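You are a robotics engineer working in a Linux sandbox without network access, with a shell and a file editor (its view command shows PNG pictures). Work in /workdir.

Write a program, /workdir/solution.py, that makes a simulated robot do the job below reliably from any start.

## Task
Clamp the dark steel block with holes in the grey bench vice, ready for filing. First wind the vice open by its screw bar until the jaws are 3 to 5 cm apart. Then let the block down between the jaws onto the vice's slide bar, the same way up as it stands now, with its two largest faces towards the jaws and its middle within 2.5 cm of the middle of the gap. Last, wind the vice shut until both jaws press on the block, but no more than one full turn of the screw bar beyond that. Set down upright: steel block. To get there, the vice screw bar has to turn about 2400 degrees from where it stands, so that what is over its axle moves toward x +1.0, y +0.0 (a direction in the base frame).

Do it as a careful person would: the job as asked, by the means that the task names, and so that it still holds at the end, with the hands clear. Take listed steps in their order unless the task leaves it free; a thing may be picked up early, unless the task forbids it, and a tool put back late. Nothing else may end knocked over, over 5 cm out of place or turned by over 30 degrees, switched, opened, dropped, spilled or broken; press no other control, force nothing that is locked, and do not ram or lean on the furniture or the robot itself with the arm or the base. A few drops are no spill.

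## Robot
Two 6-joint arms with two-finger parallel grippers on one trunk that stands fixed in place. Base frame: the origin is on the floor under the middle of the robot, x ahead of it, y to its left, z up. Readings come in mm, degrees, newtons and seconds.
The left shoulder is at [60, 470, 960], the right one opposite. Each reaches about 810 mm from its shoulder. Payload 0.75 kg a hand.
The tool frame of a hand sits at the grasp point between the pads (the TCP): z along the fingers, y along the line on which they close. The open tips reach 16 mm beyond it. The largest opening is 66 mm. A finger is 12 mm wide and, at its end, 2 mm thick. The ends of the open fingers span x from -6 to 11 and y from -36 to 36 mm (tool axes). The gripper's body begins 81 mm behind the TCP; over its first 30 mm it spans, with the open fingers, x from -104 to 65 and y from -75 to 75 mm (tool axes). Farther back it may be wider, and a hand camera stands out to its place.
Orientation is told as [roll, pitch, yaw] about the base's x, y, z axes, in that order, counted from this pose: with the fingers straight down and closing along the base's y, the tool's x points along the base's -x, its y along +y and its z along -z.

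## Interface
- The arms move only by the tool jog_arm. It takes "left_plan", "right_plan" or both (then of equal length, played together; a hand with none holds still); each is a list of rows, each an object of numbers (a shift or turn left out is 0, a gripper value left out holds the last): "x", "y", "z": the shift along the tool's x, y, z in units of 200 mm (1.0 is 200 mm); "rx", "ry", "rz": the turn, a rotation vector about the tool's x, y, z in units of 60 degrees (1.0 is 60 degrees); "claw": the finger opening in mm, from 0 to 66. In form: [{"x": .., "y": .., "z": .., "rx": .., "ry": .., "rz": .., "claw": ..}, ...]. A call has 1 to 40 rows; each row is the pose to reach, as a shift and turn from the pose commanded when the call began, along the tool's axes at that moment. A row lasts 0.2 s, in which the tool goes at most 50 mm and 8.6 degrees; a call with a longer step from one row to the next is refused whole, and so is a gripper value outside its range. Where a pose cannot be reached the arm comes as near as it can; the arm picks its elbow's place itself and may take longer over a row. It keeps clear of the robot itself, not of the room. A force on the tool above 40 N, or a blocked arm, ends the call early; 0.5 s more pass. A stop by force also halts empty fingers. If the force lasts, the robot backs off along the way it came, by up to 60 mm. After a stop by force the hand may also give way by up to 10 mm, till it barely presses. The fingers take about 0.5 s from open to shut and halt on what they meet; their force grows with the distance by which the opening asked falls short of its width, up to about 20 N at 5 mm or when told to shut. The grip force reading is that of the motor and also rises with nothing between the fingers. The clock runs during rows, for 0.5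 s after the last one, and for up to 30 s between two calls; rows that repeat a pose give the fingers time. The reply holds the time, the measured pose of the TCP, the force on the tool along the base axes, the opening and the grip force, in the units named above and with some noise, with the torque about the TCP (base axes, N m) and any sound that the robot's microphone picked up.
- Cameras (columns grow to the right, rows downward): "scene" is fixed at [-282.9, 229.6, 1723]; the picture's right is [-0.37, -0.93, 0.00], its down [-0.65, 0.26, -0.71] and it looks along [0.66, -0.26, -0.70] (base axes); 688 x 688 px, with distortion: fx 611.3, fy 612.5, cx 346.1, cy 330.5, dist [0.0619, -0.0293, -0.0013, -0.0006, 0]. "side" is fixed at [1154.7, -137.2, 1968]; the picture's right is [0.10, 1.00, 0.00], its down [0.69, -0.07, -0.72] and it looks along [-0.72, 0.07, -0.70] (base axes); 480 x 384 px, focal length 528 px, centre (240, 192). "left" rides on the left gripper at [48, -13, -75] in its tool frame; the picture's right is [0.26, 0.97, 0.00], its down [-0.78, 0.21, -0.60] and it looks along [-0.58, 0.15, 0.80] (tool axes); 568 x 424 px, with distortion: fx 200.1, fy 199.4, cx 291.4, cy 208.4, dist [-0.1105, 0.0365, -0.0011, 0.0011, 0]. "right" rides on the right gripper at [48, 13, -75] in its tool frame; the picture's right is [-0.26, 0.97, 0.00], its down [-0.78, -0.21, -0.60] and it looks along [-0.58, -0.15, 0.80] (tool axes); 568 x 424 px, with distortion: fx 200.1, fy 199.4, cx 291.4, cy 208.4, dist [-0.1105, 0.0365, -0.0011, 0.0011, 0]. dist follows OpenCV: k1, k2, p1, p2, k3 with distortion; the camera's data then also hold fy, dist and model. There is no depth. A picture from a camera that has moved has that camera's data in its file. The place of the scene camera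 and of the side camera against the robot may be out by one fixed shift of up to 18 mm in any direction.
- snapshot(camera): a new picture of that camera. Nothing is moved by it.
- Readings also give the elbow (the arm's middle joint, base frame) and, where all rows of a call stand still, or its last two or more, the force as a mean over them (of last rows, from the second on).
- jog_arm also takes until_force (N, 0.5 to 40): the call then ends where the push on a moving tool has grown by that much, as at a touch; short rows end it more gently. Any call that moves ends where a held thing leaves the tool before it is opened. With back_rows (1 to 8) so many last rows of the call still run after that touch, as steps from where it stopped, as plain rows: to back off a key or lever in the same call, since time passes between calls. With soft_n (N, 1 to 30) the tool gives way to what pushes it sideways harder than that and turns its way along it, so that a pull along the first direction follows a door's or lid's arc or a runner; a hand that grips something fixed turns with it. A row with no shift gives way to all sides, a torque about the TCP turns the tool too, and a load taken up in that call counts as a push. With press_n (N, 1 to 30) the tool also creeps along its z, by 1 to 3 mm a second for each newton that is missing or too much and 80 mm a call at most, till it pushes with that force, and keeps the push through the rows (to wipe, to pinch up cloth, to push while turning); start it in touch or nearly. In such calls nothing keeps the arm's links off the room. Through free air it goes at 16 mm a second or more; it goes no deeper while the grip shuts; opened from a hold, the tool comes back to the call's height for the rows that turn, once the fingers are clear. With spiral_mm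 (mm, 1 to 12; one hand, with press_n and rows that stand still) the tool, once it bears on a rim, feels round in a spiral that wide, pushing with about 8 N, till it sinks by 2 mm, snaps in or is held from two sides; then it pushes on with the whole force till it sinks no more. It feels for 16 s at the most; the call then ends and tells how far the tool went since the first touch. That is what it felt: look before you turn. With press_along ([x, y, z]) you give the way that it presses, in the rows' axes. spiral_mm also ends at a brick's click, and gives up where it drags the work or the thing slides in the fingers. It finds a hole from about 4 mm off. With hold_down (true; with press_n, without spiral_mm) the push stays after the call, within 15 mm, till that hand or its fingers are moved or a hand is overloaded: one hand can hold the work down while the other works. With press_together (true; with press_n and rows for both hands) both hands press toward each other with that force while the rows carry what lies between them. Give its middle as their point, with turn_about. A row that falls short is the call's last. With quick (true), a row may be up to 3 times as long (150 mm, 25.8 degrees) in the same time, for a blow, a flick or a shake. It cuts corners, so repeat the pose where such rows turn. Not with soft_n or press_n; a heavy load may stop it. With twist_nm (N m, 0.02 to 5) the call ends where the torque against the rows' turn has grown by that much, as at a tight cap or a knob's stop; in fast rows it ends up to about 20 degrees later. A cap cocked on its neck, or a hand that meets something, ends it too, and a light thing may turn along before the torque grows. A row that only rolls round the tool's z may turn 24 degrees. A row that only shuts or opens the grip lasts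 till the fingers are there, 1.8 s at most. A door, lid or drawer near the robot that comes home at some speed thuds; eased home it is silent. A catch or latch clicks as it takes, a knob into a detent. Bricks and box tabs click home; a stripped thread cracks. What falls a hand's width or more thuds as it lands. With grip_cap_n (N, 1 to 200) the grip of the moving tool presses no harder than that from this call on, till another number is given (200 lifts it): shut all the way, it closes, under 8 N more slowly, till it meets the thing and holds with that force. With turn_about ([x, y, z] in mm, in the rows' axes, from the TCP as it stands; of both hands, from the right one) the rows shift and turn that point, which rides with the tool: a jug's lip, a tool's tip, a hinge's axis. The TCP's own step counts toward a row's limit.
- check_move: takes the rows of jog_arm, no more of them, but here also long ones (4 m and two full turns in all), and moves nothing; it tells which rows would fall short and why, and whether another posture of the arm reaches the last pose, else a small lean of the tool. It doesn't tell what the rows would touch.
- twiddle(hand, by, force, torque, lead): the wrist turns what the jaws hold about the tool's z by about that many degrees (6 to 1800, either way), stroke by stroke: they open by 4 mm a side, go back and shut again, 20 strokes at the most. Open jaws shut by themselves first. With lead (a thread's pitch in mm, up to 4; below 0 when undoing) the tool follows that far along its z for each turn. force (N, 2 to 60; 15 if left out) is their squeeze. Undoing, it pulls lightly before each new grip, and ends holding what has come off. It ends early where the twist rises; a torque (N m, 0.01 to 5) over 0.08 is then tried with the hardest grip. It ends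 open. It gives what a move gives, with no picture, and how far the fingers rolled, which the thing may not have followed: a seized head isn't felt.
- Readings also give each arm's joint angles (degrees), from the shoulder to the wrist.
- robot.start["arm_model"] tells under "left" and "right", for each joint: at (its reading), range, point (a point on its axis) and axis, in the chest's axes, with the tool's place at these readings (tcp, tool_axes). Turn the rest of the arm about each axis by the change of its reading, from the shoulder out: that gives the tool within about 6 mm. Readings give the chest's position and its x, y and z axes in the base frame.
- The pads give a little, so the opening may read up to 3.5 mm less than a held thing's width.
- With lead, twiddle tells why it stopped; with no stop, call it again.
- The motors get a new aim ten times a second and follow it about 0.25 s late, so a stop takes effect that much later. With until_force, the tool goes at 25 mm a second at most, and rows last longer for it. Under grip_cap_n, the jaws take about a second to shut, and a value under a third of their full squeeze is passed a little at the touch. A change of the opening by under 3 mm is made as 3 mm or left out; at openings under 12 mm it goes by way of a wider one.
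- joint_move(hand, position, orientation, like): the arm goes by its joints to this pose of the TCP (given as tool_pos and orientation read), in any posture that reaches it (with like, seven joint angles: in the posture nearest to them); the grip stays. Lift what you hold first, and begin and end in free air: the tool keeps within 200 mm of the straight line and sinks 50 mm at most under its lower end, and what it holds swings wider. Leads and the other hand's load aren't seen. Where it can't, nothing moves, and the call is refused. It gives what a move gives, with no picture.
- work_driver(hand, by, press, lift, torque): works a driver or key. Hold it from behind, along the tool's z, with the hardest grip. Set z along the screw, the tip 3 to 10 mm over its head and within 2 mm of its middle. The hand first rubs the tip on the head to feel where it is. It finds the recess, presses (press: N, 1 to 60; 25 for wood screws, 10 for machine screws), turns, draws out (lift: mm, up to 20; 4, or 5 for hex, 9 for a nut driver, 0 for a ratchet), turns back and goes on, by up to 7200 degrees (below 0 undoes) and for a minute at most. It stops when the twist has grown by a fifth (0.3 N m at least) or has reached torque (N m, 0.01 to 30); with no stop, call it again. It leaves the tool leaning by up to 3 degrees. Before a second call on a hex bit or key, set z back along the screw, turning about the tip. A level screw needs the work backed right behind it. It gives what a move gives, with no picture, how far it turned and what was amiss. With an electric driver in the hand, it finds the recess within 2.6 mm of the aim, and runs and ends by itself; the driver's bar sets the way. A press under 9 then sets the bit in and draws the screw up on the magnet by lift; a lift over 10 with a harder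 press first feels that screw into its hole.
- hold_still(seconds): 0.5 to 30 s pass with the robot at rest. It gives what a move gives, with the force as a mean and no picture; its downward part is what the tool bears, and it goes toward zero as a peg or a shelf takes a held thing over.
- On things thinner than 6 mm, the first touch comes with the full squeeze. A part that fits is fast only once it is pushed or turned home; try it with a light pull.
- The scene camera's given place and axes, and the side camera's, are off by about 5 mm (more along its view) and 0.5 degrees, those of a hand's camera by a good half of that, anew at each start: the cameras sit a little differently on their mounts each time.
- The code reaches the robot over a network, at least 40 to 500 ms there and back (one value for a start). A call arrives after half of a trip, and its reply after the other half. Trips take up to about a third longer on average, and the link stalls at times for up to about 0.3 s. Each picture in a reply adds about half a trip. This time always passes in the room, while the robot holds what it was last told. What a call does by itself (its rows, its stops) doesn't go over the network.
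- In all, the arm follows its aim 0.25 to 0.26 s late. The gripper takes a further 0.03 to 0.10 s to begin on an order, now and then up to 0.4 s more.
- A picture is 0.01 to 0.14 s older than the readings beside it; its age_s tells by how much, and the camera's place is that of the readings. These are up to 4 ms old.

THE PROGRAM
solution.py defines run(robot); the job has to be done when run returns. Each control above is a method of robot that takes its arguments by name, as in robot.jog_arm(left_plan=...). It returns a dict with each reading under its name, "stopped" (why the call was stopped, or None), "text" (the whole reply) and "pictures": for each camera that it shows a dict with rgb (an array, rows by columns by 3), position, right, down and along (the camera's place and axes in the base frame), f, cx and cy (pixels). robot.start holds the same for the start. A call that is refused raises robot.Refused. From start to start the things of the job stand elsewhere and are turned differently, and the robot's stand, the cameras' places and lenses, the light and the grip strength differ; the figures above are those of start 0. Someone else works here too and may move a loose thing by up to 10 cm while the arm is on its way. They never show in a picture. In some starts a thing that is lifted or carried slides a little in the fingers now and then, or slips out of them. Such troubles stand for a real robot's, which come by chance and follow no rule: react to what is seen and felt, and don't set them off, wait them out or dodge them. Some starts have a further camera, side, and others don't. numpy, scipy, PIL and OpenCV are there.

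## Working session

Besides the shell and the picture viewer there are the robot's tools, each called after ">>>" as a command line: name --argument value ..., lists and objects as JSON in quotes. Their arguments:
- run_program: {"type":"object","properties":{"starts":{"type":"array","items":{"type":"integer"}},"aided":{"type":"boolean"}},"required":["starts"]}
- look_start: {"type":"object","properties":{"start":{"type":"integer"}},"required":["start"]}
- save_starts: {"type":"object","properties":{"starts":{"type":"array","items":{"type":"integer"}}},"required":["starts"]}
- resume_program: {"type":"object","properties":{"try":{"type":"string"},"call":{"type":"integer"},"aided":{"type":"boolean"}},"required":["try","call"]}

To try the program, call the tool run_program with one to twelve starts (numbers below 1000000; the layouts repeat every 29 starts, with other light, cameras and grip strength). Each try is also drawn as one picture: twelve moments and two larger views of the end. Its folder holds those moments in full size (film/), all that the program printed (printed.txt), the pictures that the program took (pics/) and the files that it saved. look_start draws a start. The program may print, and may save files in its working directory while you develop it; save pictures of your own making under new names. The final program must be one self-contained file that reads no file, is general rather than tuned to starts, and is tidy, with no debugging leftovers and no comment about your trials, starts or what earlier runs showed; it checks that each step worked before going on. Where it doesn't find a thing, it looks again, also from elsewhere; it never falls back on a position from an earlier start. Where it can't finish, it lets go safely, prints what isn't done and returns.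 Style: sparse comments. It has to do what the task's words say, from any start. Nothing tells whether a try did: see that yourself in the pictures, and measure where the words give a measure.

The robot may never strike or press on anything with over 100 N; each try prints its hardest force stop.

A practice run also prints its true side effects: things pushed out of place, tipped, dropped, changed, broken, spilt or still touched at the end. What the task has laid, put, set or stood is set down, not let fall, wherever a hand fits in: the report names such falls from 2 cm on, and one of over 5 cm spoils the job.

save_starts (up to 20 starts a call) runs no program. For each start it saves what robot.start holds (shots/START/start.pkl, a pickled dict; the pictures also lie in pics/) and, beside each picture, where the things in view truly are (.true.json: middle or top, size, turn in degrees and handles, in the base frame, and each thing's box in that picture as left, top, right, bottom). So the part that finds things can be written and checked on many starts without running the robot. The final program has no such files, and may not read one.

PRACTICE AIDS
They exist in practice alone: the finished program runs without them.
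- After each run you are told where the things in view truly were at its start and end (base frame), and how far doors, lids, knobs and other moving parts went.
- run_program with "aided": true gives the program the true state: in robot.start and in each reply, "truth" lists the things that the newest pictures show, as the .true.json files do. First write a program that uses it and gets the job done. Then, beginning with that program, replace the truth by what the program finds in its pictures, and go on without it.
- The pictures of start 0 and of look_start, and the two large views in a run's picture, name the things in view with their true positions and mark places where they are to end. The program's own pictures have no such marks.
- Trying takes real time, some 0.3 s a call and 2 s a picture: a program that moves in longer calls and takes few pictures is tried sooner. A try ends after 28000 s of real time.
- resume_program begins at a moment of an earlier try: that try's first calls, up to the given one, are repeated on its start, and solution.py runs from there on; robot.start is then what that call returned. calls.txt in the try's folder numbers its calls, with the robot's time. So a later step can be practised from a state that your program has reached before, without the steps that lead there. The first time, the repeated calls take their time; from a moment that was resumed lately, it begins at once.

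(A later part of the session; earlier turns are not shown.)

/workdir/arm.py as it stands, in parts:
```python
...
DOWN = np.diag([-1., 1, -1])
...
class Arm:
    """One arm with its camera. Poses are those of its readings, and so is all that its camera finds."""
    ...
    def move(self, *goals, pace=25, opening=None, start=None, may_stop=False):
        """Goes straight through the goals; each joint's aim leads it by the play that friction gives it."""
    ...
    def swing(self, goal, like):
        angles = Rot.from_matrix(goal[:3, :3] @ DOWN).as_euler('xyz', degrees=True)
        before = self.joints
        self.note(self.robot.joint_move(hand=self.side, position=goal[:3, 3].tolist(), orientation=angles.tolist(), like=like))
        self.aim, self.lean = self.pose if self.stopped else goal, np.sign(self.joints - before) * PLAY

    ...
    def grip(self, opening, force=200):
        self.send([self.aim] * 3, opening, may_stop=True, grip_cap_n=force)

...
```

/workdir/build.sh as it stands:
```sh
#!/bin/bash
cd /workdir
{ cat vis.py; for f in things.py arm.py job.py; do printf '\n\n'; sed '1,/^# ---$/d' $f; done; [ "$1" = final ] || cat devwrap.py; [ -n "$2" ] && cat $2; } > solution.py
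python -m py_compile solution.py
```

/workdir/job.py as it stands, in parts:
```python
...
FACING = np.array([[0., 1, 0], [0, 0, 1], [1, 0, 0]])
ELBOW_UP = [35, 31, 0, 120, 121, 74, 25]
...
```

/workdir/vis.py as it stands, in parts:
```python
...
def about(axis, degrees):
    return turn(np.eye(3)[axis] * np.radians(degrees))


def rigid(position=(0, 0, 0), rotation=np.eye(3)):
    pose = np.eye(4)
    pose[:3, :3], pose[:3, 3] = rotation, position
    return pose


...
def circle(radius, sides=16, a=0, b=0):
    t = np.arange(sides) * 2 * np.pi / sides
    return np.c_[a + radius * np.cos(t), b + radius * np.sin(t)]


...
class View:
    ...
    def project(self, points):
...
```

>>> run_program --starts '[2,7,16,19,20,5]' --aided true

```text
start 2: the program ran to its end; ended at 475 s after 239 calls; force stops 0; side effects: none; picture: runs/013_start2/film.png
truly, at the start (base frame, mm): vice screw bar middle [400.0, -27.0, 926.0], turned to -0.0 degrees (shut 0.0, open 200.0); steel setup block middle [437.0, 361.0, 905.0], turned 0.0 degrees; vice jaw middle [400.0, 48.0, 950.0], slid to -0.0 (shut 0.0, open 80.0)
truly, at the end (base frame, mm): vice screw bar middle [400.0, -50.0, 926.0], turned to 1372.4 degrees (shut 0.0, open 200.0); steel setup block middle [399.0, 34.0, 967.0], turned 0.0 degrees; vice jaw middle [400.0, 25.0, 950.0], slid to 22.9 (shut 0.0, open 80.0)
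truly, parts that move: vice screw bar turns from 0 (shut) to 200 (open) degrees: -0 at the start, -0 to 2783.2 on the way, 1372.4 at the end; vice jaw slides from 0 (shut) to 80 (open) mm: -0 at the start, -0 to 46.4 on the way, 22.9 at the end; drill chuck turns from 0 (shut) to 360 (open) degrees: 0 at the start, 0 to 0 on the way, 0 at the end; left machine bench drawer slides from 0 (shut) to 425 (open) mm: 0 at the start, 0 to 0 on the way, 0 at the end
seated True travel 46.40
seated True travel 22.88
The block is clamped in the vice.
real 465 cpu 80

start 7: the program ran to its end; ended at 526 s after 272 calls; force stops 1, the hardest at 42 N; side effects: none; picture: runs/013_start7/film.png
truly, at the start (base frame, mm): vice screw bar middle [400.0, 23.0, 926.0], turned to -0.0 degrees (shut 0.0, open 200.0); steel setup block middle [463.0, 254.0, 905.0], turned 0.0 degrees; vice jaw middle [400.0, 98.0, 950.0], slid to -0.0 (shut 0.0, open 80.0)
truly, at the end (base frame, mm): vice screw bar middle [400.0, 0.0, 926.0], turned to 1375.0 degrees (shut 0.0, open 200.0); steel setup block middle [399.0, 84.0, 967.0], turned 0.0 degrees; vice jaw middle [400.0, 75.0, 950.0], slid to 22.9 (shut 0.0, open 80.0)
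truly, parts that move: vice screw bar turns from 0 (shut) to 200 (open) degrees: -0 at the start, -0 to 2783.3 on the way, 1375 at the end; vice jaw slides from 0 (shut) to 80 (open) mm: -0 at the start, -0 to 46.4 on the way, 22.9 at the end; drill chuck turns from 0 (shut) to 360 (open) degrees: 0 at the start, 0 to 0 on the way, 0 at the end; left machine bench drawer slides from 0 (shut) to 425 (open) mm: 0 at the start, 0 to 0 on the way, 0 at the end
seated True travel 46.40
seated True travel 22.92
The block is clamped in the vice.
real 505 cpu 92

start 16: the program ran to its end; ended at 501 s after 257 calls; force stops 0; side effects: none; picture: runs/013_start16/film.png
truly, at the start (base frame, mm): vice screw bar middle [450.0, -27.0, 926.0], turned to -0.0 degrees (shut 0.0, open 200.0); steel setup block middle [487.0, 331.0, 905.0], turned 0.0 degrees; vice jaw middle [450.0, 48.0, 950.0], slid to -0.0 (shut 0.0, open 80.0)
truly, at the end (base frame, mm): vice screw bar middle [450.0, -50.0, 926.0], turned to 1371.8 degrees (shut 0.0, open 200.0); steel setup block middle [453.0, 34.0, 967.0], turned 0.0 degrees; vice jaw middle [450.0, 25.0, 950.0], slid to 22.9 (shut 0.0, open 80.0)
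truly, parts that move: vice screw bar turns from 0 (shut) to 200 (open) degrees: -0 at the start, -0 to 2783.4 on the way, 1371.8 at the end; vice jaw slides from 0 (shut) to 80 (open) mm: -0 at the start, -0 to 46.4 on the way, 22.9 at the end; drill chuck turns from 0 (shut) to 360 (open) degrees: 0 at the start, 0 to 0 on the way, 0 at the end; drill quill slides from 0 (shut) to 54 (open) mm: -0 at the start, -0 to -0 on the way, -0 at the end; left machine bench drawer slides from 0 (shut) to 425 (open) mm: 0 at the start, 0 to 0 on the way, 0 at the end
seated True travel 46.40
seated True travel 22.87
The block is clamped in the vice.
real 452 cpu 82

start 19: the program ran to its end; ended at 557 s after 276 calls; force stops 1, the hardest at 40 N; side effects: none; picture: runs/013_start19/film.png
truly, at the start (base frame, mm): vice screw bar middle [450.0, -27.0, 926.0], turned to -0.0 degrees (shut 0.0, open 200.0); steel setup block middle [525.0, 203.0, 905.0], turned 0.0 degrees; vice jaw middle [450.0, 48.0, 950.0], slid to -0.0 (shut 0.0, open 80.0)
truly, at the end (base frame, mm): vice screw bar middle [450.0, -50.0, 926.0], turned to 1375.1 degrees (shut 0.0, open 200.0); steel setup block middle [452.0, 34.0, 967.0], turned 0.0 degrees; vice jaw middle [450.0, 25.0, 950.0], slid to 22.9 (shut 0.0, open 80.0)
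truly, parts that move: vice screw bar turns from 0 (shut) to 200 (open) degrees: -0 at the start, -0 to 2783.3 on the way, 1375.1 at the end; vice jaw slides from 0 (shut) to 80 (open) mm: -0 at the start, -0 to 46.4 on the way, 22.9 at the end; drill chuck turns from 0 (shut) to 360 (open) degrees: 0 at the start, 0 to 0 on the way, 0 at the end; drill press switch turns from -25 (shut) to 25 (open) degrees: -25 at the start, -25 to -25 on the way, -25 at the end; left machine bench drawer slides from 0 (shut) to 425 (open) mm: 0 at the start, 0 to 0 on the way, 0 at the end
Trouble: stopped in row 2 (left hand): the force on the tool passed its limit at 40 N (the readings are from after the stop); the commanded pose is now the measured one
seated True travel 46.40
seated True travel 22.93
The block is clamped in the vice.
real 545 cpu 102

start 20: the program ran to its end; ended at 435 s after 247 calls; force stops 0; side effects: none; picture: runs/013_start20/film.png
truly, at the start (base frame, mm): vice screw bar middle [350.0, 23.0, 926.0], turned to -0.0 degrees (shut 0.0, open 200.0); steel setup block middle [383.0, 251.0, 905.0], turned 0.0 degrees; vice jaw middle [350.0, 98.0, 950.0], slid to -0.0 (shut 0.0, open 80.0)
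truly, at the end (base frame, mm): vice screw bar middle [350.0, 0.0, 926.0], turned to 1373.8 degrees (shut 0.0, open 200.0); steel setup block middle [351.0, 84.0, 967.0], turned 0.0 degrees; vice jaw middle [350.0, 75.0, 950.0], slid to 22.9 (shut 0.0, open 80.0)
truly, parts that move: vice screw bar turns from 0 (shut) to 200 (open) degrees: -0 at the start, -0 to 2783 on the way, 1373.8 at the end; vice jaw slides from 0 (shut) to 80 (open) mm: -0 at the start, -0 to 46.4 on the way, 22.9 at the end; left machine bench drawer slides from 0 (shut) to 425 (open) mm: 0 at the start, 0 to 0 on the way, 0 at the end
seated True travel 46.37
seated True travel 22.90
The block is clamped in the vice.
real 454 cpu 85

start 5: the program ran to its end; ended at 530 s after 253 calls; force stops 0; side effects: none; picture: runs/013_start5/film.png
truly, at the start (base frame, mm): vice screw bar middle [400.0, 23.0, 926.0], turned to -0.0 degrees (shut 0.0, open 200.0); steel setup block middle [416.0, 333.0, 905.0], turned 0.0 degrees; vice jaw middle [400.0, 98.0, 950.0], slid to -0.0 (shut 0.0, open 80.0)
truly, at the end (base frame, mm): vice screw bar middle [400.0, 0.0, 926.0], turned to 1374.5 degrees (shut 0.0, open 200.0); steel setup block middle [398.0, 84.0, 967.0], turned 0.0 degrees; vice jaw middle [400.0, 75.0, 950.0], slid to 22.9 (shut 0.0, open 80.0)
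truly, parts that move: vice screw bar turns from 0 (shut) to 200 (open) degrees: -0 at the start, -0 to 2783.4 on the way, 1374.5 at the end; vice jaw slides from 0 (shut) to 80 (open) mm: -0 at the start, -0 to 46.4 on the way, 22.9 at the end; drill chuck turns from 0 (shut) to 360 (open) degrees: 0 at the start, 0 to 0 on the way, 0 at the end; left machine bench drawer slides from 0 (shut) to 425 (open) mm: 0 at the start, 0 to 0 on the way, 0 at the end
seated True travel 46.40
seated True travel 22.91
The block is clamped in the vice.
real 477 cpu 85
```

```bash
cd /workdir/runs; for s in 7 19; do echo == $s; grep -n -B14 -A8 'force on the tool' 013_start$s/trace.txt | cut -c1-210; done
```

```text
== 7
215-103 jog_a r 4 t197 414.0 -54.7 912.8 | 23.3 89.1 -69.1 | F 11 7 -10 | T -0.06 0.01 0.03 | o 65.9 0.0  
216-104 jog_a r 5 t199 414.2 -55.2 914.2 | 89.4 -11.5 -2.5 | F 9 6 -10 | T 0.18 0.01 -0.02 | o 65.9 0.0  
217-105 jog_a r 2 t200 399.9 -51.0 922.4 | 89.7 -12.7 -0.1 | F 11 8 -10 | T -0.26 0.07 -0.29 | o 65.9 0.0  
218-     miss(tool) 2.6 -1.5 -0.3 | 0.1 -0.1 -0.4
219-> sight_bar 3 1
220-106 snap right [('vice screw', 1788.8), ('steel setu', ([463.0, 254.0, 905.0], 0.0, 0)), ('vice jaw', 29.8)]
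221-  fit019 vice q=0.60 at 400.1 99.2 923.1 | -0.2 -1.0 0.1 | 29.8 1788.9  d -0.0 0.1 -0.3 | -0.0 -0.0 0.1 | -0.0 0.2
222-     bar 1788.9 travel 29.82
223-> stroke 995.1
224-107 jog_a r 4 t204 395.2 -11.6 937.8 | 90.2 -12.1 0.4 | F -11 -10 5 | T 0.23 -0.11 0.30 | o 65.9 0.1  
225-     miss(tool) 4.0 15.0 -2.0 | -0.5 0.2 -0.0
226-108 jog_a r 3 t205 404.8 -6.6 925.6 | 89.7 -12.1 -0.1 | F -12 -10 5 | T 0.22 0.00 0.30 | o 65.9 0.0  
227-     miss(tool) -2.8 1.1 3.0 | 0.1 -0.3 -0.0
228-109 jog_a r 3 t207 405.6 -6.1 926.7 | 89.8 -12.6 0.0 | F -14 -11 8 | T -0.44 0.12 -0.42 | o 29.1 27.4  
229:110 jog_a r 12 t210 395.3 -8.4 921.6 | -89.6 43.6 -177.3 | F -2 -6 1 | T -0.40 0.29 -0.47 | o 29.3 27.0 stopped in row 12 (right hand): the force on the tool passed its limit at 42 N (the readings are from 
230-111 jog_a r 4 t211 398.2 -52.5 916.3 | -89.0 44.3 -179.3 | F 11 9 -11 | T -0.32 0.02 -0.29 | o 65.9 0.2  
231-     miss(tool) -4.7 3.8 0.6 | -0.4 -0.2 -0.7
232-> get_ready 1.0
233-> sight_bar 3 1
234-112 snap right [('vice screw', 1936.5), ('steel setu', ([463.0, 254.0, 905.0], 0.0, 0)), ('vice jaw', 32.3)]
235-  fit020 vice q=0.65 at 398.0 97.7 925.6 | -0.0 -0.8 -0.1 | 32.3 1937.0  d -2.1 -1.5 2.5 | 0.2 0.2 -0.2 | -0.0 -0.9
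236-     bar 1936.9 travel 32.28
237-> stroke 847.1
== 19
324-     miss(tool) 3.2 -0.5 1.9 | -0.3 0.6 0.4
325-149 jog_a l 2 t289 524.5 193.3 957.5 | 1.2 -33.9 -2.0 | F 12 -10 0 | T 0.17 0.31 0.20 | o 45.9 0.0  
326-     miss(tool) 0.6 0.1 2.0 | -0.1 0.2 0.3
327-150 jog_a l 5 t291 526.8 189.6 935.0 | -0.1 -35.2 -1.3 | F 3 -2 11 | T -0.23 0.54 -0.05 | o 45.4 0.1  
328-     miss(tool) -9.0 -3.4 -7.9 | 0.8 -1.1 -0.3
329-> sight_block 2 1 0.5
330-151 snap left [('vice screw', 2783.3), ('steel setu', ([525.0, 203.0, 905.0], 0.0, 0)), ('vice jaw', 46.4)]
331-  fit032 block q=0.62 at 526.0 192.0 908.5 | 0.4 -3.7 -1.7 |   d -1.6 -1.3 0.4 | -0.3 0.4 -0.6 | 
332-152 jog_a l 3 t293 526.9 192.1 932.1 | -1.2 -34.7 0.3 | F 12 -8 18 | T -0.45 0.83 0.08 | o 45.9 0.1  
333-     miss(tool) -8.3 0.3 -4.3 | 0.4 -1.0 -1.9
334-153 jog_a l 2 t294 525.5 194.5 930.8 | -0.9 -34.5 0.1 | F 14 -5 18 | T -0.97 0.84 0.18 | o 45.9 0.0  
335-     miss(tool) -6.4 2.6 -4.0 | 0.2 -0.8 -1.7
336-154 jog_a l 2 t295 525.3 194.9 930.5 | -0.7 -34.4 -0.1 | F 15 -5 22 | T -1.21 1.19 0.52 | o 45.6 0.0  
337-     miss(tool) -6.0 3.0 -3.9 | 0.2 -0.7 -1.6
338:155 jog_a l 2 t297 520.0 200.6 916.3 | 3.9 -32.7 -5.3 | F -6 7 -4 | T -0.23 -0.25 -0.25 | o 45.9 0.1 stopped in row 2 (left hand): the force on the tool passed its limit at 40 N (the readings are from after
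339:!! Trouble: stopped in row 2 (left hand): the force on the tool passed its limit at 40 N (the readings are from after the stop); the commanded pose is now the measured one
340-> stand_clear
341-156 jog_a l 19 t302 520.0 200.9 1106.5 | 3.8 -32.6 -5.4 | F -18 15 -12 | T -0.09 -0.32 -0.08 | o 50.1 0.1  
342-     miss(tool) 0.5 0.2 0.8 | 0.2 0.1 0.1
343-157 jog_a r 5 t303 448.2 -188.4 915.6 | 90.7 86.6 0.6 | F 12 5 -11 | T -0.28 0.02 -0.30 | o 66.1 0.1  
344-     miss(tool) -5.7 0.3 -1.7 | -0.2 -0.0 0.8
345-> load_vice
346-> pick
347-> find 916.8 4 0.6
```

```bash
cd /workdir/runs; for s in 2 7 16 19 20 5; do echo == $s; grep slant 013_start$s/trace.txt | tail -1; sed -n '/> carry/,/> seated/p' 013_start$s/trace.txt | grep -E 'snap|block q|hold_|jog|fit-seat' | sed -E "s/\[\('vice screw', [0-9.]+\), //; s/, \('vice jaw.*//; s/ +d .*//; s/ at .*//; s/\| T.*\| o/| o/" | awk '/snap/{a=$0;next} /block q/{q=$3;next} /fit-seat/{print a, q, $0; next} {print}' | cut -c1-170 | tail -22; done
```

```text
== 2
     slant 20.0
150 jog_a l 19 t285 399.4 81.2 1077.3 | 1.4 -17.7 2.8 | F -11 16 -10 | o 25.2 31.8  
152 jog_a l 7 t289 369.8 30.3 1064.7 | 0.9 -17.2 3.1 | F -11 20 -14 | o 25.2 32.0  
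154 jog_a l 7 t293 401.9 36.3 1017.7 | 1.0 -16.5 2.9 | F 3 -7 5 | o 25.2 31.6  
155 snap left ('steel setu', ([398.0, 26.0, 998.0], -1.0, 0)) q=0.62      fit-seat 0.9 1.6 30.8 | 0.1 0.1 -0.6
156 jog_a l 3 t296 403.3 32.8 1002.0 | 1.1 -16.0 3.3 | F 3 -5 4 | o 25.2 31.9  
157 snap left ('steel setu', ([399.0, 22.0, 982.0], 0.0, 1)) q=0.64      fit-seat -0.3 -0.3 13.8 | 0.1 0.1 -0.4
158 jog_a l 3 t299 402.7 32.7 998.7 | 1.4 -15.8 3.2 | F -11 18 -8 | o 25.5 3.0  
159 hold_ l 0 t315 402.9 32.8 998.6 | 1.3 -16.1 3.2 | F 5 -8 7 | o 25.5 3.4  
160 snap left ('steel setu', ([399.0, 22.0, 967.0], 0.0, 0)) q=0.69      fit-seat -0.6 -0.3 -1.2 | -0.5 -0.9 -0.7
161 jog_a l 3 t317 403.0 33.1 998.7 | 1.4 -16.1 3.1 | F 1 0 3 | o 26.3 0.1  
162 jog_a l 3 t318 403.0 33.1 998.8 | 1.4 -16.1 3.1 | F -7 12 -4 | o 26.3 0.1  
163 jog_a l 14 t322 368.4 30.6 1055.7 | 1.7 -15.9 3.2 | F -1 2 -11 | o 29.4 0.1  
== 7
     slant 2.0
175 jog_a l 13 t330 405.8 121.6 1085.6 | 0.0 -2.5 3.8 | F -19 20 -19 | o 25.3 27.1  
177 jog_a l 8 t334 381.5 76.7 1057.5 | 1.4 -2.2 3.3 | F -18 24 -18 | o 25.3 27.0  
178 jog_a l 2 t335 379.2 72.4 1055.8 | 1.4 -1.4 3.0 | F -19 24 -18 | o 25.3 27.1  
180 jog_a l 6 t339 408.1 76.7 1016.3 | 1.2 -2.4 3.0 | F 2 -4 3 | o 25.3 26.7  
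181 snap left ('steel setu', ([401.0, 75.0, 1004.0], 0.0, 0)) q=0.69      fit-seat 0.5 -0.3 36.6 | -0.5 -0.5 0.4
182 jog_a l 3 t342 406.5 73.8 1003.4 | 1.3 -1.9 3.5 | F 3 -3 3 | o 25.3 27.5  
183 snap left ('steel setu', ([399.0, 72.0, 992.0], 1.0, 1)) q=0.64      fit-seat -2.3 -0.7 23.4 | 0.5 1.5 0.7
184 jog_a l 3 t345 406.0 73.9 1000.7 | 1.6 -1.6 3.5 | F -11 15 -2 | o 25.5 3.3  
185 hold_ l 0 t361 406.1 73.8 1000.7 | 1.7 -1.6 3.5 | F -5 6 1 | o 25.5 2.4  
186 snap left ('steel setu', ([399.0, 72.0, 968.0], 0.0, 1)) q=0.75      fit-seat -1.1 -0.5 0.0 | 0.5 -1.7 0.2
187 jog_a l 3 t364 406.6 73.9 1000.4 | 1.3 -1.8 3.4 | F 14 -16 14 | o 25.5 1.0  
188 jog_a l 3 t365 406.4 75.0 1000.7 | 1.6 -1.7 3.2 | F -15 21 -11 | o 27.6 0.1  
189 jog_a l 12 t368 388.3 74.1 1053.2 | 1.2 -3.0 3.1 | F 8 -8 -3 | o 29.4 0.0  
== 16
     slant 30.0
157 jog_a l 18 t302 449.8 59.6 1089.5 | -1.4 -32.1 0.4 | F -14 23 -16 | o 25.1 32.8  
159 jog_a l 7 t306 431.0 19.3 1063.0 | -0.1 -31.1 -1.7 | F -15 28 -16 | o 25.1 33.0  
161 jog_a l 5 t310 446.4 19.1 1027.5 | -0.1 -31.5 -1.6 | F -2 3 -0 | o 25.1 33.5  
162 jog_a l 2 t311 444.2 16.2 1026.4 | 0.3 -31.3 -1.7 | F -16 26 -14 | o 25.1 33.2  
163 snap left ('steel setu', ([449.0, 21.0, 1009.0], 1.0, 1)) q=0.66      fit-seat -1.9 -1.4 41.0 | -0.0 0.2 -0.0
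164 jog_a l 3 t314 448.4 17.6 1007.5 | -0.5 -30.3 -1.2 | F 16 -26 6 | o 25.1 33.1  
165 jog_a l 2 t315 447.7 17.9 1007.5 | -0.4 -30.5 -1.3 | F 21 -30 3 | o 25.1 32.7  
166 jog_a l 2 t316 444.5 17.4 1007.9 | -0.2 -30.0 -1.7 | F 3 -5 -10 | o 25.1 32.6  
167 jog_a l 2 t318 448.5 18.6 1012.1 | -0.6 -30.5 -1.0 | F 5 -8 -8 | o 25.1 33.3  
168 snap left ('steel setu', ([453.0, 23.0, 995.0], 1.0, 1)) q=0.67      fit-seat 2.0 0.6 27.6 | -0.3 -0.1 0.2
169 jog_a l 3 t321 450.0 18.9 1014.5 | -0.8 -31.1 -0.9 | F 8 -14 -1 | o 25.4 3.8  
170 hold_ l 0 t337 450.8 19.2 1030.3 | -2.6 -32.1 0.3 | F 5 -10 0 | o 0.0 1.7  
171 snap left ('steel setu', ([453.0, 23.0, 967.0], -1.0, 0)) q=0.79      fit-seat 2.7 0.8 -1.7 | 0.6 -1.2 -1.4
172 jog_a l 3 t339 450.7 19.6 1030.7 | -2.7 -32.2 0.3 | F 4 -6 -2 | o 26.0 0.1  
173 jog_a l 3 t341 450.7 19.6 1030.9 | -2.7 -32.2 0.3 | F 9 -14 4 | o 29.0 0.0  
174 jog_a l 10 t343 424.8 17.0 1056.6 | 0.7 -29.6 -2.2 | F 2 -1 -7 | o 29.0 0.0  
== 19
     slant 30.0
174 jog_a l 14 t334 440.8 62.5 1073.5 | 1.4 -30.0 1.4 | F -17 28 -18 | o 25.2 33.1  
176 jog_a l 7 t337 412.8 15.5 1060.4 | -0.2 -29.9 1.1 | F -11 22 -12 | o 25.2 33.0  
178 jog_a l 6 t341 445.2 13.5 1034.4 | -0.9 -30.7 1.2 | F -0 -1 1 | o 25.2 32.7  
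179 jog_a l 2 t342 442.9 16.1 1021.0 | 0.7 -29.7 0.9 | F 18 -29 6 | o 25.2 33.0  
180 jog_a l 2 t343 442.3 15.3 1027.2 | 0.1 -30.4 1.6 | F -2 6 -14 | o 25.2 33.0  
181 snap left ('steel setu', ([447.0, 23.0, 1012.0], 1.0, 0)) q=0.62      fit-seat -6.0 -0.0 42.6 | -0.3 -0.2 0.2
182 jog_a l 3 t346 448.1 13.8 1016.7 | -1.3 -29.6 1.7 | F 13 -23 5 | o 25.2 33.1  
183 jog_a l 2 t348 447.3 16.2 1015.5 | -1.0 -29.2 2.3 | F 4 -6 -0 | o 25.2 33.0  
184 snap left ('steel setu', ([452.0, 24.0, 1000.0], 1.0, 2)) q=0.60      fit-seat -0.5 1.0 32.3 | -0.8 0.1 0.2
185 jog_a l 3 t351 447.3 16.7 1012.6 | -0.7 -29.0 2.1 | F 9 -12 2 | o 25.5 3.4  
186 hold_ l 0 t367 447.2 16.8 1012.6 | -0.7 -29.1 2.0 | F 4 -6 -1 | o 25.2 3.3  
187 snap left ('steel setu', ([452.0, 25.0, 968.0], 1.0, 1)) q=0.33      fit-seat -2.7 2.6 11.4 | -0.2 -3.1 0.2
188 hold_ l 0 t383 447.2 16.8 1012.6 | -0.7 -29.1 2.0 | F 2 -4 -2 | o 25.2 3.1  
189 snap left ('steel setu', ([452.0, 25.0, 968.0], 1.0, 1)) q=0.67      fit-seat 2.1 2.6 -0.9 | 0.6 -0.3 0.5
190 jog_a l 3 t386 446.8 16.5 1013.4 | -0.8 -29.0 2.1 | F -1 0 -3 | o 25.2 5.6  
191 jog_a l 3 t387 446.8 15.6 1013.7 | -0.9 -29.1 2.0 | F -0 -1 -3 | o 28.8 0.0  
192 jog_a l 15 t391 405.1 15.9 1074.1 | -1.1 -30.2 1.7 | F 16 -28 9 | o 29.4 0.0  
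== 20
     slant 0.0
152 jog_a l 13 t260 355.2 117.2 1081.1 | -0.5 -3.1 3.1 | F -13 16 -16 | o 25.0 33.0  
154 jog_a l 7 t264 360.2 68.1 1053.9 | 1.0 -3.5 2.8 | F -14 22 -16 | o 25.0 33.2  
156 jog_a l 5 t267 357.3 68.0 1007.6 | 1.1 -1.7 2.8 | F 17 -23 2 | o 25.0 33.0  
157 jog_a l 2 t268 356.3 69.5 1017.2 | 0.7 -2.6 2.7 | F 2 -2 -13 | o 25.0 32.6  
158 snap left ('steel setu', ([351.0, 73.0, 1007.0], 0.0, 1)) q=0.67      fit-seat 0.1 0.1 39.0 | 1.5 -0.2 -0.0
159 jog_a l 3 t271 355.8 69.6 1003.4 | 0.5 -2.4 2.3 | F 15 -24 1 | o 25.0 32.7  
160 snap left ('steel setu', ([351.0, 73.0, 993.0], 0.0, 1)) q=0.63      fit-seat -1.3 1.4 25.0 | 4.5 1.0 0.1
161 jog_a l 3 t274 356.2 69.8 1004.2 | 0.1 -2.4 2.4 | F 11 -16 -1 | o 25.4 2.6  
162 hold_ l 0 t290 355.9 70.4 1007.9 | -0.2 -2.6 2.4 | F 7 -10 -2 | o 25.4 2.7  
163 snap left ('steel setu', ([351.0, 73.0, 967.0], 0.0, 0)) q=0.72      fit-seat 0.3 0.7 -0.3 | 0.6 0.8 -0.3
164 jog_a l 3 t292 356.2 70.0 1009.4 | -0.4 -2.8 2.3 | F 8 -10 -1 | o 25.4 0.6  
165 jog_a l 3 t293 355.8 70.4 1009.9 | -0.5 -2.6 2.4 | F 1 -2 -5 | o 29.3 0.1  
166 jog_a l 11 t296 353.1 68.2 1066.6 | -0.5 -4.0 2.4 | F -13 20 -11 | o 29.3 0.1  
== 5
     slant 4.0
155 jog_a l 16 t320 410.7 119.6 1086.8 | 1.3 -6.0 -0.5 | F -19 21 -19 | o 25.2 33.2  
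157 jog_a l 8 t324 389.2 70.3 1053.9 | 1.6 -5.9 -0.8 | F -18 24 -16 | o 25.2 32.4  
159 jog_a l 6 t328 410.1 72.4 1018.7 | 1.3 -5.1 -1.2 | F 1 -2 3 | o 25.2 33.7  
160 snap left ('steel setu', ([402.0, 73.0, 1006.0], 0.0, 1)) q=0.71      fit-seat 0.2 0.4 37.9 | -0.7 0.2 0.1
161 jog_a l 3 t332 410.1 72.4 998.7 | 2.0 -5.3 -1.3 | F 22 -25 7 | o 25.2 33.0  
162 jog_a l 2 t333 406.3 72.4 1000.6 | 2.4 -4.9 -1.4 | F 8 -9 -4 | o 25.2 33.0  
163 jog_a l 2 t334 409.9 73.5 1001.1 | 1.9 -5.0 -1.3 | F -0 -2 -8 | o 25.2 33.0  
164 jog_a l 2 t336 411.0 71.2 1001.5 | 1.5 -6.0 -0.8 | F 23 -26 3 | o 25.2 32.6  
165 jog_a l 2 t337 408.2 71.5 1003.1 | 1.5 -5.5 -1.4 | F 10 -12 -8 | o 25.2 32.9  
166 snap left ('steel setu', ([400.0, 72.0, 991.0], 0.0, 1)) q=0.71      fit-seat -0.6 -0.9 22.4 | -0.2 0.2 -0.0
167 jog_a l 3 t341 406.2 71.3 1005.2 | 1.3 -5.2 -1.8 | F 7 -8 -7 | o 25.4 3.3  
168 hold_ l 0 t356 406.4 71.8 1018.8 | 0.5 -6.0 -1.6 | F 8 -11 1 | o 0.0 1.7  
169 snap left ('steel setu', ([398.0, 72.0, 967.0], 0.0, 0)) q=0.86      fit-seat -1.3 -0.5 -0.5 | -0.4 -1.8 -0.2
170 jog_a l 3 t359 406.9 71.6 1016.8 | 0.3 -6.1 -1.7 | F 13 -16 4 | o 26.0 0.1  
171 jog_a l 3 t361 406.8 72.4 1017.2 | 0.6 -6.1 -1.7 | F -2 3 -8 | o 29.0 0.0  
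172 jog_a l 10 t364 385.2 69.1 1053.8 | 2.1 -5.6 -1.2 | F 2 -2 -8 | o 29.0 0.1  
```

```bash
cd /workdir/runs/013_start19; sed -n '300,385p' trace.txt | cut -c1-190; ls pics | tail -40 | head -22
```

```text
> find 916.8 4 0.6
141 snap scene [('vice screw', 2783.3), ('steel setu', ([525.0, 203.0, 905.0], 0.0, 0)), ('vice jaw', 46.4)]
  fit027 block q=0.64 at 528.1 184.4 913.5 | -0.2 0.2 0.0 |   d -1.9 -1.6 -3.3 | -0.2 0.2 0.0 | 
  fit028 block q=0.67 at 512.9 186.9 894.3 | -0.2 1.0 0.4 |   d 10.9 0.9 -22.5 | -0.2 1.0 0.4 | 
> plan_grasp
     slant 30.0
142 jog_a l 14 t280 509.0 187.1 1074.1 | -0.6 -30.0 0.6 | F 4 -6 6 | T 0.12 0.36 0.17 | o 66.1 0.1  
     miss(tool) -1.0 0.3 -4.3 | 0.5 -0.0 -0.2
> sight_block 18 4 0.6
143 snap left [('vice screw', 2783.3), ('steel setu', ([525.0, 203.0, 905.0], 0.0, 0)), ('vice jaw', 46.4)]
  fit029 block q=0.91 at 535.2 199.4 909.3 | 0.1 -3.8 0.6 |   d 22.3 12.6 15.0 | 0.1 -3.8 0.3 | 
> plan_grasp
     slant 30.0
144 jog_a l 6 t283 529.6 199.7 1002.6 | -0.8 -34.4 0.9 | F 3 -3 7 | T 0.15 0.39 0.17 | o 45.9 0.1  
     miss(tool) -2.8 0.4 -7.6 | 0.7 -0.6 -0.3
> sight_block 5 1.5
145 snap left [('vice screw', 2783.3), ('steel setu', ([525.0, 203.0, 905.0], 0.0, 0)), ('vice jaw', 46.4)]
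  fit030 block q=0.87 at 530.9 195.3 907.5 | 0.3 -4.9 -0.7 |   d -4.2 -4.1 -1.8 | 0.2 -1.1 -1.3 | 
146 jog_a l 4 t286 529.3 195.4 957.7 | 0.3 -35.0 -0.6 | F 4 -2 7 | T 0.16 0.32 0.24 | o 45.9 0.0  
     miss(tool) -1.3 0.2 2.3 | -0.0 -0.1 -0.2
> sight_block 3 1.5
147 snap left [('vice screw', 2783.3), ('steel setu', ([525.0, 203.0, 905.0], 0.0, 0)), ('vice jaw', 46.4)]
  fit031 block q=0.68 at 527.7 193.3 908.1 | 0.7 -4.1 -1.1 |   d -3.2 -2.0 0.6 | 0.4 0.8 -0.5 | 
148 jog_a l 2 t288 522.3 192.8 956.1 | 1.5 -33.5 -2.1 | F -6 6 -8 | T -0.18 -0.31 -0.18 | o 45.9 0.0  
     miss(tool) 3.2 -0.5 1.9 | -0.3 0.6 0.4
149 jog_a l 2 t289 524.5 193.3 957.5 | 1.2 -33.9 -2.0 | F 12 -10 0 | T 0.17 0.31 0.20 | o 45.9 0.0  
     miss(tool) 0.6 0.1 2.0 | -0.1 0.2 0.3
150 jog_a l 5 t291 526.8 189.6 935.0 | -0.1 -35.2 -1.3 | F 3 -2 11 | T -0.23 0.54 -0.05 | o 45.4 0.1  
     miss(tool) -9.0 -3.4 -7.9 | 0.8 -1.1 -0.3
> sight_block 2 1 0.5
151 snap left [('vice screw', 2783.3), ('steel setu', ([525.0, 203.0, 905.0], 0.0, 0)), ('vice jaw', 46.4)]
  fit032 block q=0.62 at 526.0 192.0 908.5 | 0.4 -3.7 -1.7 |   d -1.6 -1.3 0.4 | -0.3 0.4 -0.6 | 
152 jog_a l 3 t293 526.9 192.1 932.1 | -1.2 -34.7 0.3 | F 12 -8 18 | T -0.45 0.83 0.08 | o 45.9 0.1  
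     miss(tool) -8.3 0.3 -4.3 | 0.4 -1.0 -1.9
153 jog_a l 2 t294 525.5 194.5 930.8 | -0.9 -34.5 0.1 | F 14 -5 18 | T -0.97 0.84 0.18 | o 45.9 0.0  
     miss(tool) -6.4 2.6 -4.0 | 0.2 -0.8 -1.7
154 jog_a l 2 t295 525.3 194.9 930.5 | -0.7 -34.4 -0.1 | F 15 -5 22 | T -1.21 1.19 0.52 | o 45.6 0.0  
     miss(tool) -6.0 3.0 -3.9 | 0.2 -0.7 -1.6
155 jog_a l 2 t297 520.0 200.6 916.3 | 3.9 -32.7 -5.3 | F -6 7 -4 | T -0.23 -0.25 -0.25 | o 45.9 0.1 stopped in row 2 (left hand): the force on the tool passed its limit at 40 N (the reading
!! Trouble: stopped in row 2 (left hand): the force on the tool passed its limit at 40 N (the readings are from after the stop); the commanded pose is now the measured one
> stand_clear
156 jog_a l 19 t302 520.0 200.9 1106.5 | 3.8 -32.6 -5.4 | F -18 15 -12 | T -0.09 -0.32 -0.08 | o 50.1 0.1  
     miss(tool) 0.5 0.2 0.8 | 0.2 0.1 0.1
157 jog_a r 5 t303 448.2 -188.4 915.6 | 90.7 86.6 0.6 | F 12 5 -11 | T -0.28 0.02 -0.30 | o 66.1 0.1  
     miss(tool) -5.7 0.3 -1.7 | -0.2 -0.0 0.8
> load_vice
> pick
> find 916.8 4 0.6
158 snap scene [('vice screw', 2783.3), ('steel setu', ([525.0, 203.0, 905.0], 0.0, 0)), ('vice jaw', 46.4)]
  fit033 block q=0.64 at 528.2 184.3 913.6 | -0.3 0.1 -0.1 |   d -1.8 -1.7 -3.2 | -0.3 0.1 -0.1 | 
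  fit034 block q=0.68 at 512.8 186.9 894.1 | -0.1 0.9 0.4 |   d 10.8 0.9 -22.7 | -0.1 0.9 0.4 | 
> plan_grasp
     slant 30.0
159 jog_a l 4 t312 510.2 186.8 1069.1 | -0.2 -30.1 0.2 | F 5 -3 9 | T 0.33 0.26 0.12 | o 66.1 0.0  
     miss(tool) 0.3 -0.0 0.5 | 0.3 -0.1 0.2
> sight_block 18 4 0.6
160 snap left [('vice screw', 2783.3), ('steel setu', ([525.0, 203.0, 905.0], 0.0, 0)), ('vice jaw', 46.4)]
  fit035 block q=0.91 at 535.1 199.2 909.0 | 0.2 -3.8 0.6 |   d 22.3 12.4 14.9 | 0.2 -3.8 0.2 | 
> plan_grasp
     slant 30.0
161 jog_a l 6 t315 535.3 198.7 997.4 | 0.2 -34.2 0.8 | F 2 -4 7 | T 0.14 0.37 0.15 | o 45.9 0.1  
     miss(tool) -4.9 -0.5 -0.4 | -0.2 -0.4 -0.3
> sight_block 5 1.5
162 snap left [('vice screw', 2783.3), ('steel setu', ([525.0, 203.0, 905.0], 0.0, 0)), ('vice jaw', 46.4)]
  fit036 block q=0.87 at 530.5 195.4 907.1 | 0.3 -4.6 -0.6 |   d -4.7 -3.9 -1.9 | 0.1 -0.8 -1.2 | 
163 jog_a l 4 t318 525.6 194.0 960.6 | 0.5 -34.4 -1.3 | F 4 -3 7 | T 0.17 0.31 0.19 | o 45.9 0.1  
     miss(tool) -0.4 -1.3 -2.3 | 0.2 0.1 0.4
> sight_block 3 1.5
164 snap left [('vice screw', 2783.3), ('steel setu', ([525.0, 203.0, 905.0], 0.0, 0)), ('vice jaw', 46.4)]
  fit037 block q=0.65 at 527.9 193.7 907.8 | 0.7 -3.7 -1.1 |   d -2.6 -1.7 0.7 | 0.4 0.9 -0.5 | 
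165 jog_a l 5 t320 525.3 193.1 933.1 | 0.3 -34.9 -0.9 | F 5 -2 16 | T -0.42 0.69 -0.14 | o 45.4 0.1  
     miss(tool) -6.4 -0.3 -7.6 | 0.2 -1.2 -0.6
> sight_block 2 1 0.5
166 snap left [('vice screw', 2783.3), ('steel setu', ([525.0, 203.0, 905.0], 0.0, 0)), ('vice jaw', 46.4)]
  fit038 block q=0.62 at 525.4 191.9 909.3 | 0.7 -2.9 -1.5 |   d -2.5 -1.8 1.5 | -0.0 0.8 -0.4 | 
167 jog_a l 2 t322 525.0 193.8 931.4 | -0.3 -33.4 -0.4 | F -14 13 10 | T -0.90 0.17 -0.36 | o 45.4 0.0  
     miss(tool) -6.1 2.2 -3.9 | 0.3 -0.6 -1.3
168 jog_a l 2 t323 525.3 193.5 931.5 | 0.0 -33.5 -0.8 | F 7 1 22 | T -0.83 1.06 0.13 | o 45.4 0.1  
     miss(tool) -6.4 1.9 -3.8 | 0.2 -0.7 -0.9
169 jog_a l 2 t324 525.5 193.3 931.8 | 0.3 -33.7 -1.2 | F 3 8 23 | T -1.58 0.96 -0.10 | o 45.1 0.1  
     miss(tool) -6.8 1.7 -4.0 | 0.2 -0.9 -0.6
170 jog_a l 2 t326 525.5 193.2 931.7 | 0.3 -33.7 -1.0 | F 11 4 30 | T -1.44 1.37 0.00 | o 44.8 0.1  
     miss(tool) -6.7 1.6 -3.9 | 0.1 -0.9 -0.8
171 jog_a l 3 t327 520.6 191.2 919.9 | 1.6 -32.5 -2.6 | F 10 -1 24 | T -0.57 0.70 0.20 | o 25.2 33.6  
172 jog_a l 5 t329 512.2 191.2 920.2 | 3.7 -29.6 -5.3 | F -2 4 -7 | T -0.29 -0.56 -0.19 | o 25.2 32.8  
     miss(tool) 20.3 -0.8 16.3 | -0.7 2.8 2.4
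210_left.json
210_left.png
213_left.json
213_left.png
217_left.json
217_left.png
220_left.json
220_left.png
224_left.json
224_left.png
226_left.json
226_left.png
232_left.json
232_left.png
234_right.json
234_right.png
236_right.json
236_right.png
244_right.json
244_right.png
252_right.json
252_right.png
```

```bash
cd /workdir; cat > x5.py <<'E'
def _run(robot):
    L, R = Arm(robot, 'left'), Arm(robot, 'right')
    R.swing(rigid([380, -190, 1170], FACING), ELBOW_UP)
    out = []
    for yaw in (0, 45, 90):
        L.move(rigid([380, 0, 1120], about(2, yaw) @ DOWN), opening=46)
        r = robot.snapshot(camera='right')
        out.append((L.pose, r['pictures']['right']))
    R.move(rigid([380, -190, 1070], FACING))
    for yaw in (90, 0):
        L.move(rigid([380, 0, 1120], about(2, yaw) @ DOWN), opening=46)
        r = robot.snapshot(camera='right')
        out.append((L.pose, r['pictures']['right']))
    pickle.dump(out, open('g.pkl', 'wb'))
E
./build.sh dev x5.py
```

```text
(no output)
```

>>> run_program --starts '[20]' --aided true

```text
start 20: the program crashed; ended at 4 s after 1 calls; force stops 0; side effects: none; picture: runs/014_start20/film.png
truly, at the start (base frame, mm): vice screw bar middle [350.0, 23.0, 926.0], turned to -0.0 degrees (shut 0.0, open 200.0); steel setup block middle [383.0, 251.0, 905.0], turned 0.0 degrees; vice jaw middle [350.0, 98.0, 950.0], slid to -0.0 (shut 0.0, open 80.0)
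truly, at the end (base frame, mm): vice screw bar middle [350.0, 23.0, 926.0], turned to -0.0 degrees (shut 0.0, open 200.0); steel setup block middle [383.0, 251.0, 905.0], turned 0.0 degrees; vice jaw middle [350.0, 98.0, 950.0], slid to -0.0 (shut 0.0, open 80.0)
truly, parts that move: vice screw bar turns from 0 (shut) to 200 (open) degrees: -0 at the start, -0 to -0 on the way, -0 at the end; vice jaw slides from 0 (shut) to 80 (open) mm: -0 at the start, -0 to -0 on the way, -0 at the end
real 3 cpu 1
Traceback (most recent call last):
  File "solution.py", line 938, in run
    try: _run(_Spy(robot))
         ~~~~^^^^^^^^^^^^^
  File "solution.py", line 945, in _run
    L.move(rigid([380, 0, 1120], about(2, yaw) @ DOWN), opening=46)
    ~~~~~~^^^^^^^^^^^^^^^^^^^^^^^^^^^^^^^^^^^^^^^^^^^^^^^^^^^^^^^^^
  File "solution.py", line 889, in _mv
    r = _move(self, *g, **k)
  File "solution.py", line 487, in move
    step = self.solve(pose @ to_pose(to_state(inv(pose) @ goal) * share), joints) - joints
           ~~~~~~~~~~^^^^^^^^^^^^^^^^^^^^^^^^^^^^^^^^^^^^^^^^^^^^^^^^^^^^^^^^^^^^
  File "solution.py", line 443, in solve
    raise Trouble(f'the {self.side} arm cannot reach its next place')
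<run_path>.Trouble: the left arm cannot reach its next place
```

```bash
cd /workdir; sed -i 's/\[380, 0, 1120\]/[300, 110, 1090]/g; s/\[380, -190, 1170\]/[300, -70, 1140]/; s/\[380, -190, 1070\]/[300, -70, 1060]/' x5.py; ./build.sh dev x5.py
```

```text
(no output)
```

>>> run_program --starts '[16]' --aided true

```text
start 16: the program ran to its end; ended at 23 s after 12 calls; force stops 0; side effects: none; picture: runs/015_start16/film.png
truly, at the start (base frame, mm): vice screw bar middle [450.0, -27.0, 926.0], turned to -0.0 degrees (shut 0.0, open 200.0); steel setup block middle [487.0, 331.0, 905.0], turned 0.0 degrees; vice jaw middle [450.0, 48.0, 950.0], slid to -0.0 (shut 0.0, open 80.0)
truly, at the end (base frame, mm): vice screw bar middle [450.0, -27.0, 926.0], turned to -0.0 degrees (shut 0.0, open 200.0); steel setup block middle [487.0, 331.0, 905.0], turned 0.0 degrees; vice jaw middle [450.0, 48.0, 950.0], slid to -0.0 (shut 0.0, open 80.0)
truly, parts that move: vice screw bar turns from 0 (shut) to 200 (open) degrees: -0 at the start, -0 to -0 on the way, -0 at the end; vice jaw slides from 0 (shut) to 80 (open) mm: -0 at the start, -0 to -0 on the way, -0 at the end
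real 16 cpu 1
```

```bash
cd /workdir; cat > t6.py <<'E'
import pickle
from job import *
out = pickle.load(open('runs/015_start16/g.pkl', 'rb'))
ims = []
for pose, pic in out:
    v = View(pic); k = 4
    c = v.project((pose @ [0, 0, -50, 1])[:3]).astype(int)
    x0, y0 = max(c[0] - 75, 0), max(c[1] - 80, 0)
    im = cv2.resize(v.rgb[y0:y0 + 160, x0:x0 + 150], None, fx=k, fy=k, interpolation=cv2.INTER_CUBIC)
    im = (255 * (im / 255.) ** .6).astype(np.uint8)
    yaw = abs(np.degrees(np.arctan2(pose[0, 1], pose[1, 1])))
    for a in range(-80, 81, 20):
        for z in range(-120, 21, 20):
            p = [0, a, z, 1] if yaw > 60 else [a, 0, z, 1]
            u = (v.project((pose @ p)[:3]) - [x0, y0] + .5) * k
            cv2.circle(im, (int(u[0]), int(u[1])), 2, (255, 0, 0) if a and z else (0, 255, 0), -1)
    pad = np.zeros((640, 600, 3), np.uint8); pad[:im.shape[0], :im.shape[1]] = im
    ims.append(pad)
cv2.imwrite('v/grip.png', np.vstack([np.hstack([ims[0], ims[2]]), np.hstack([ims[4], ims[3]])])[..., ::-1])
E
python t6.py
```

```text
(no output)
```

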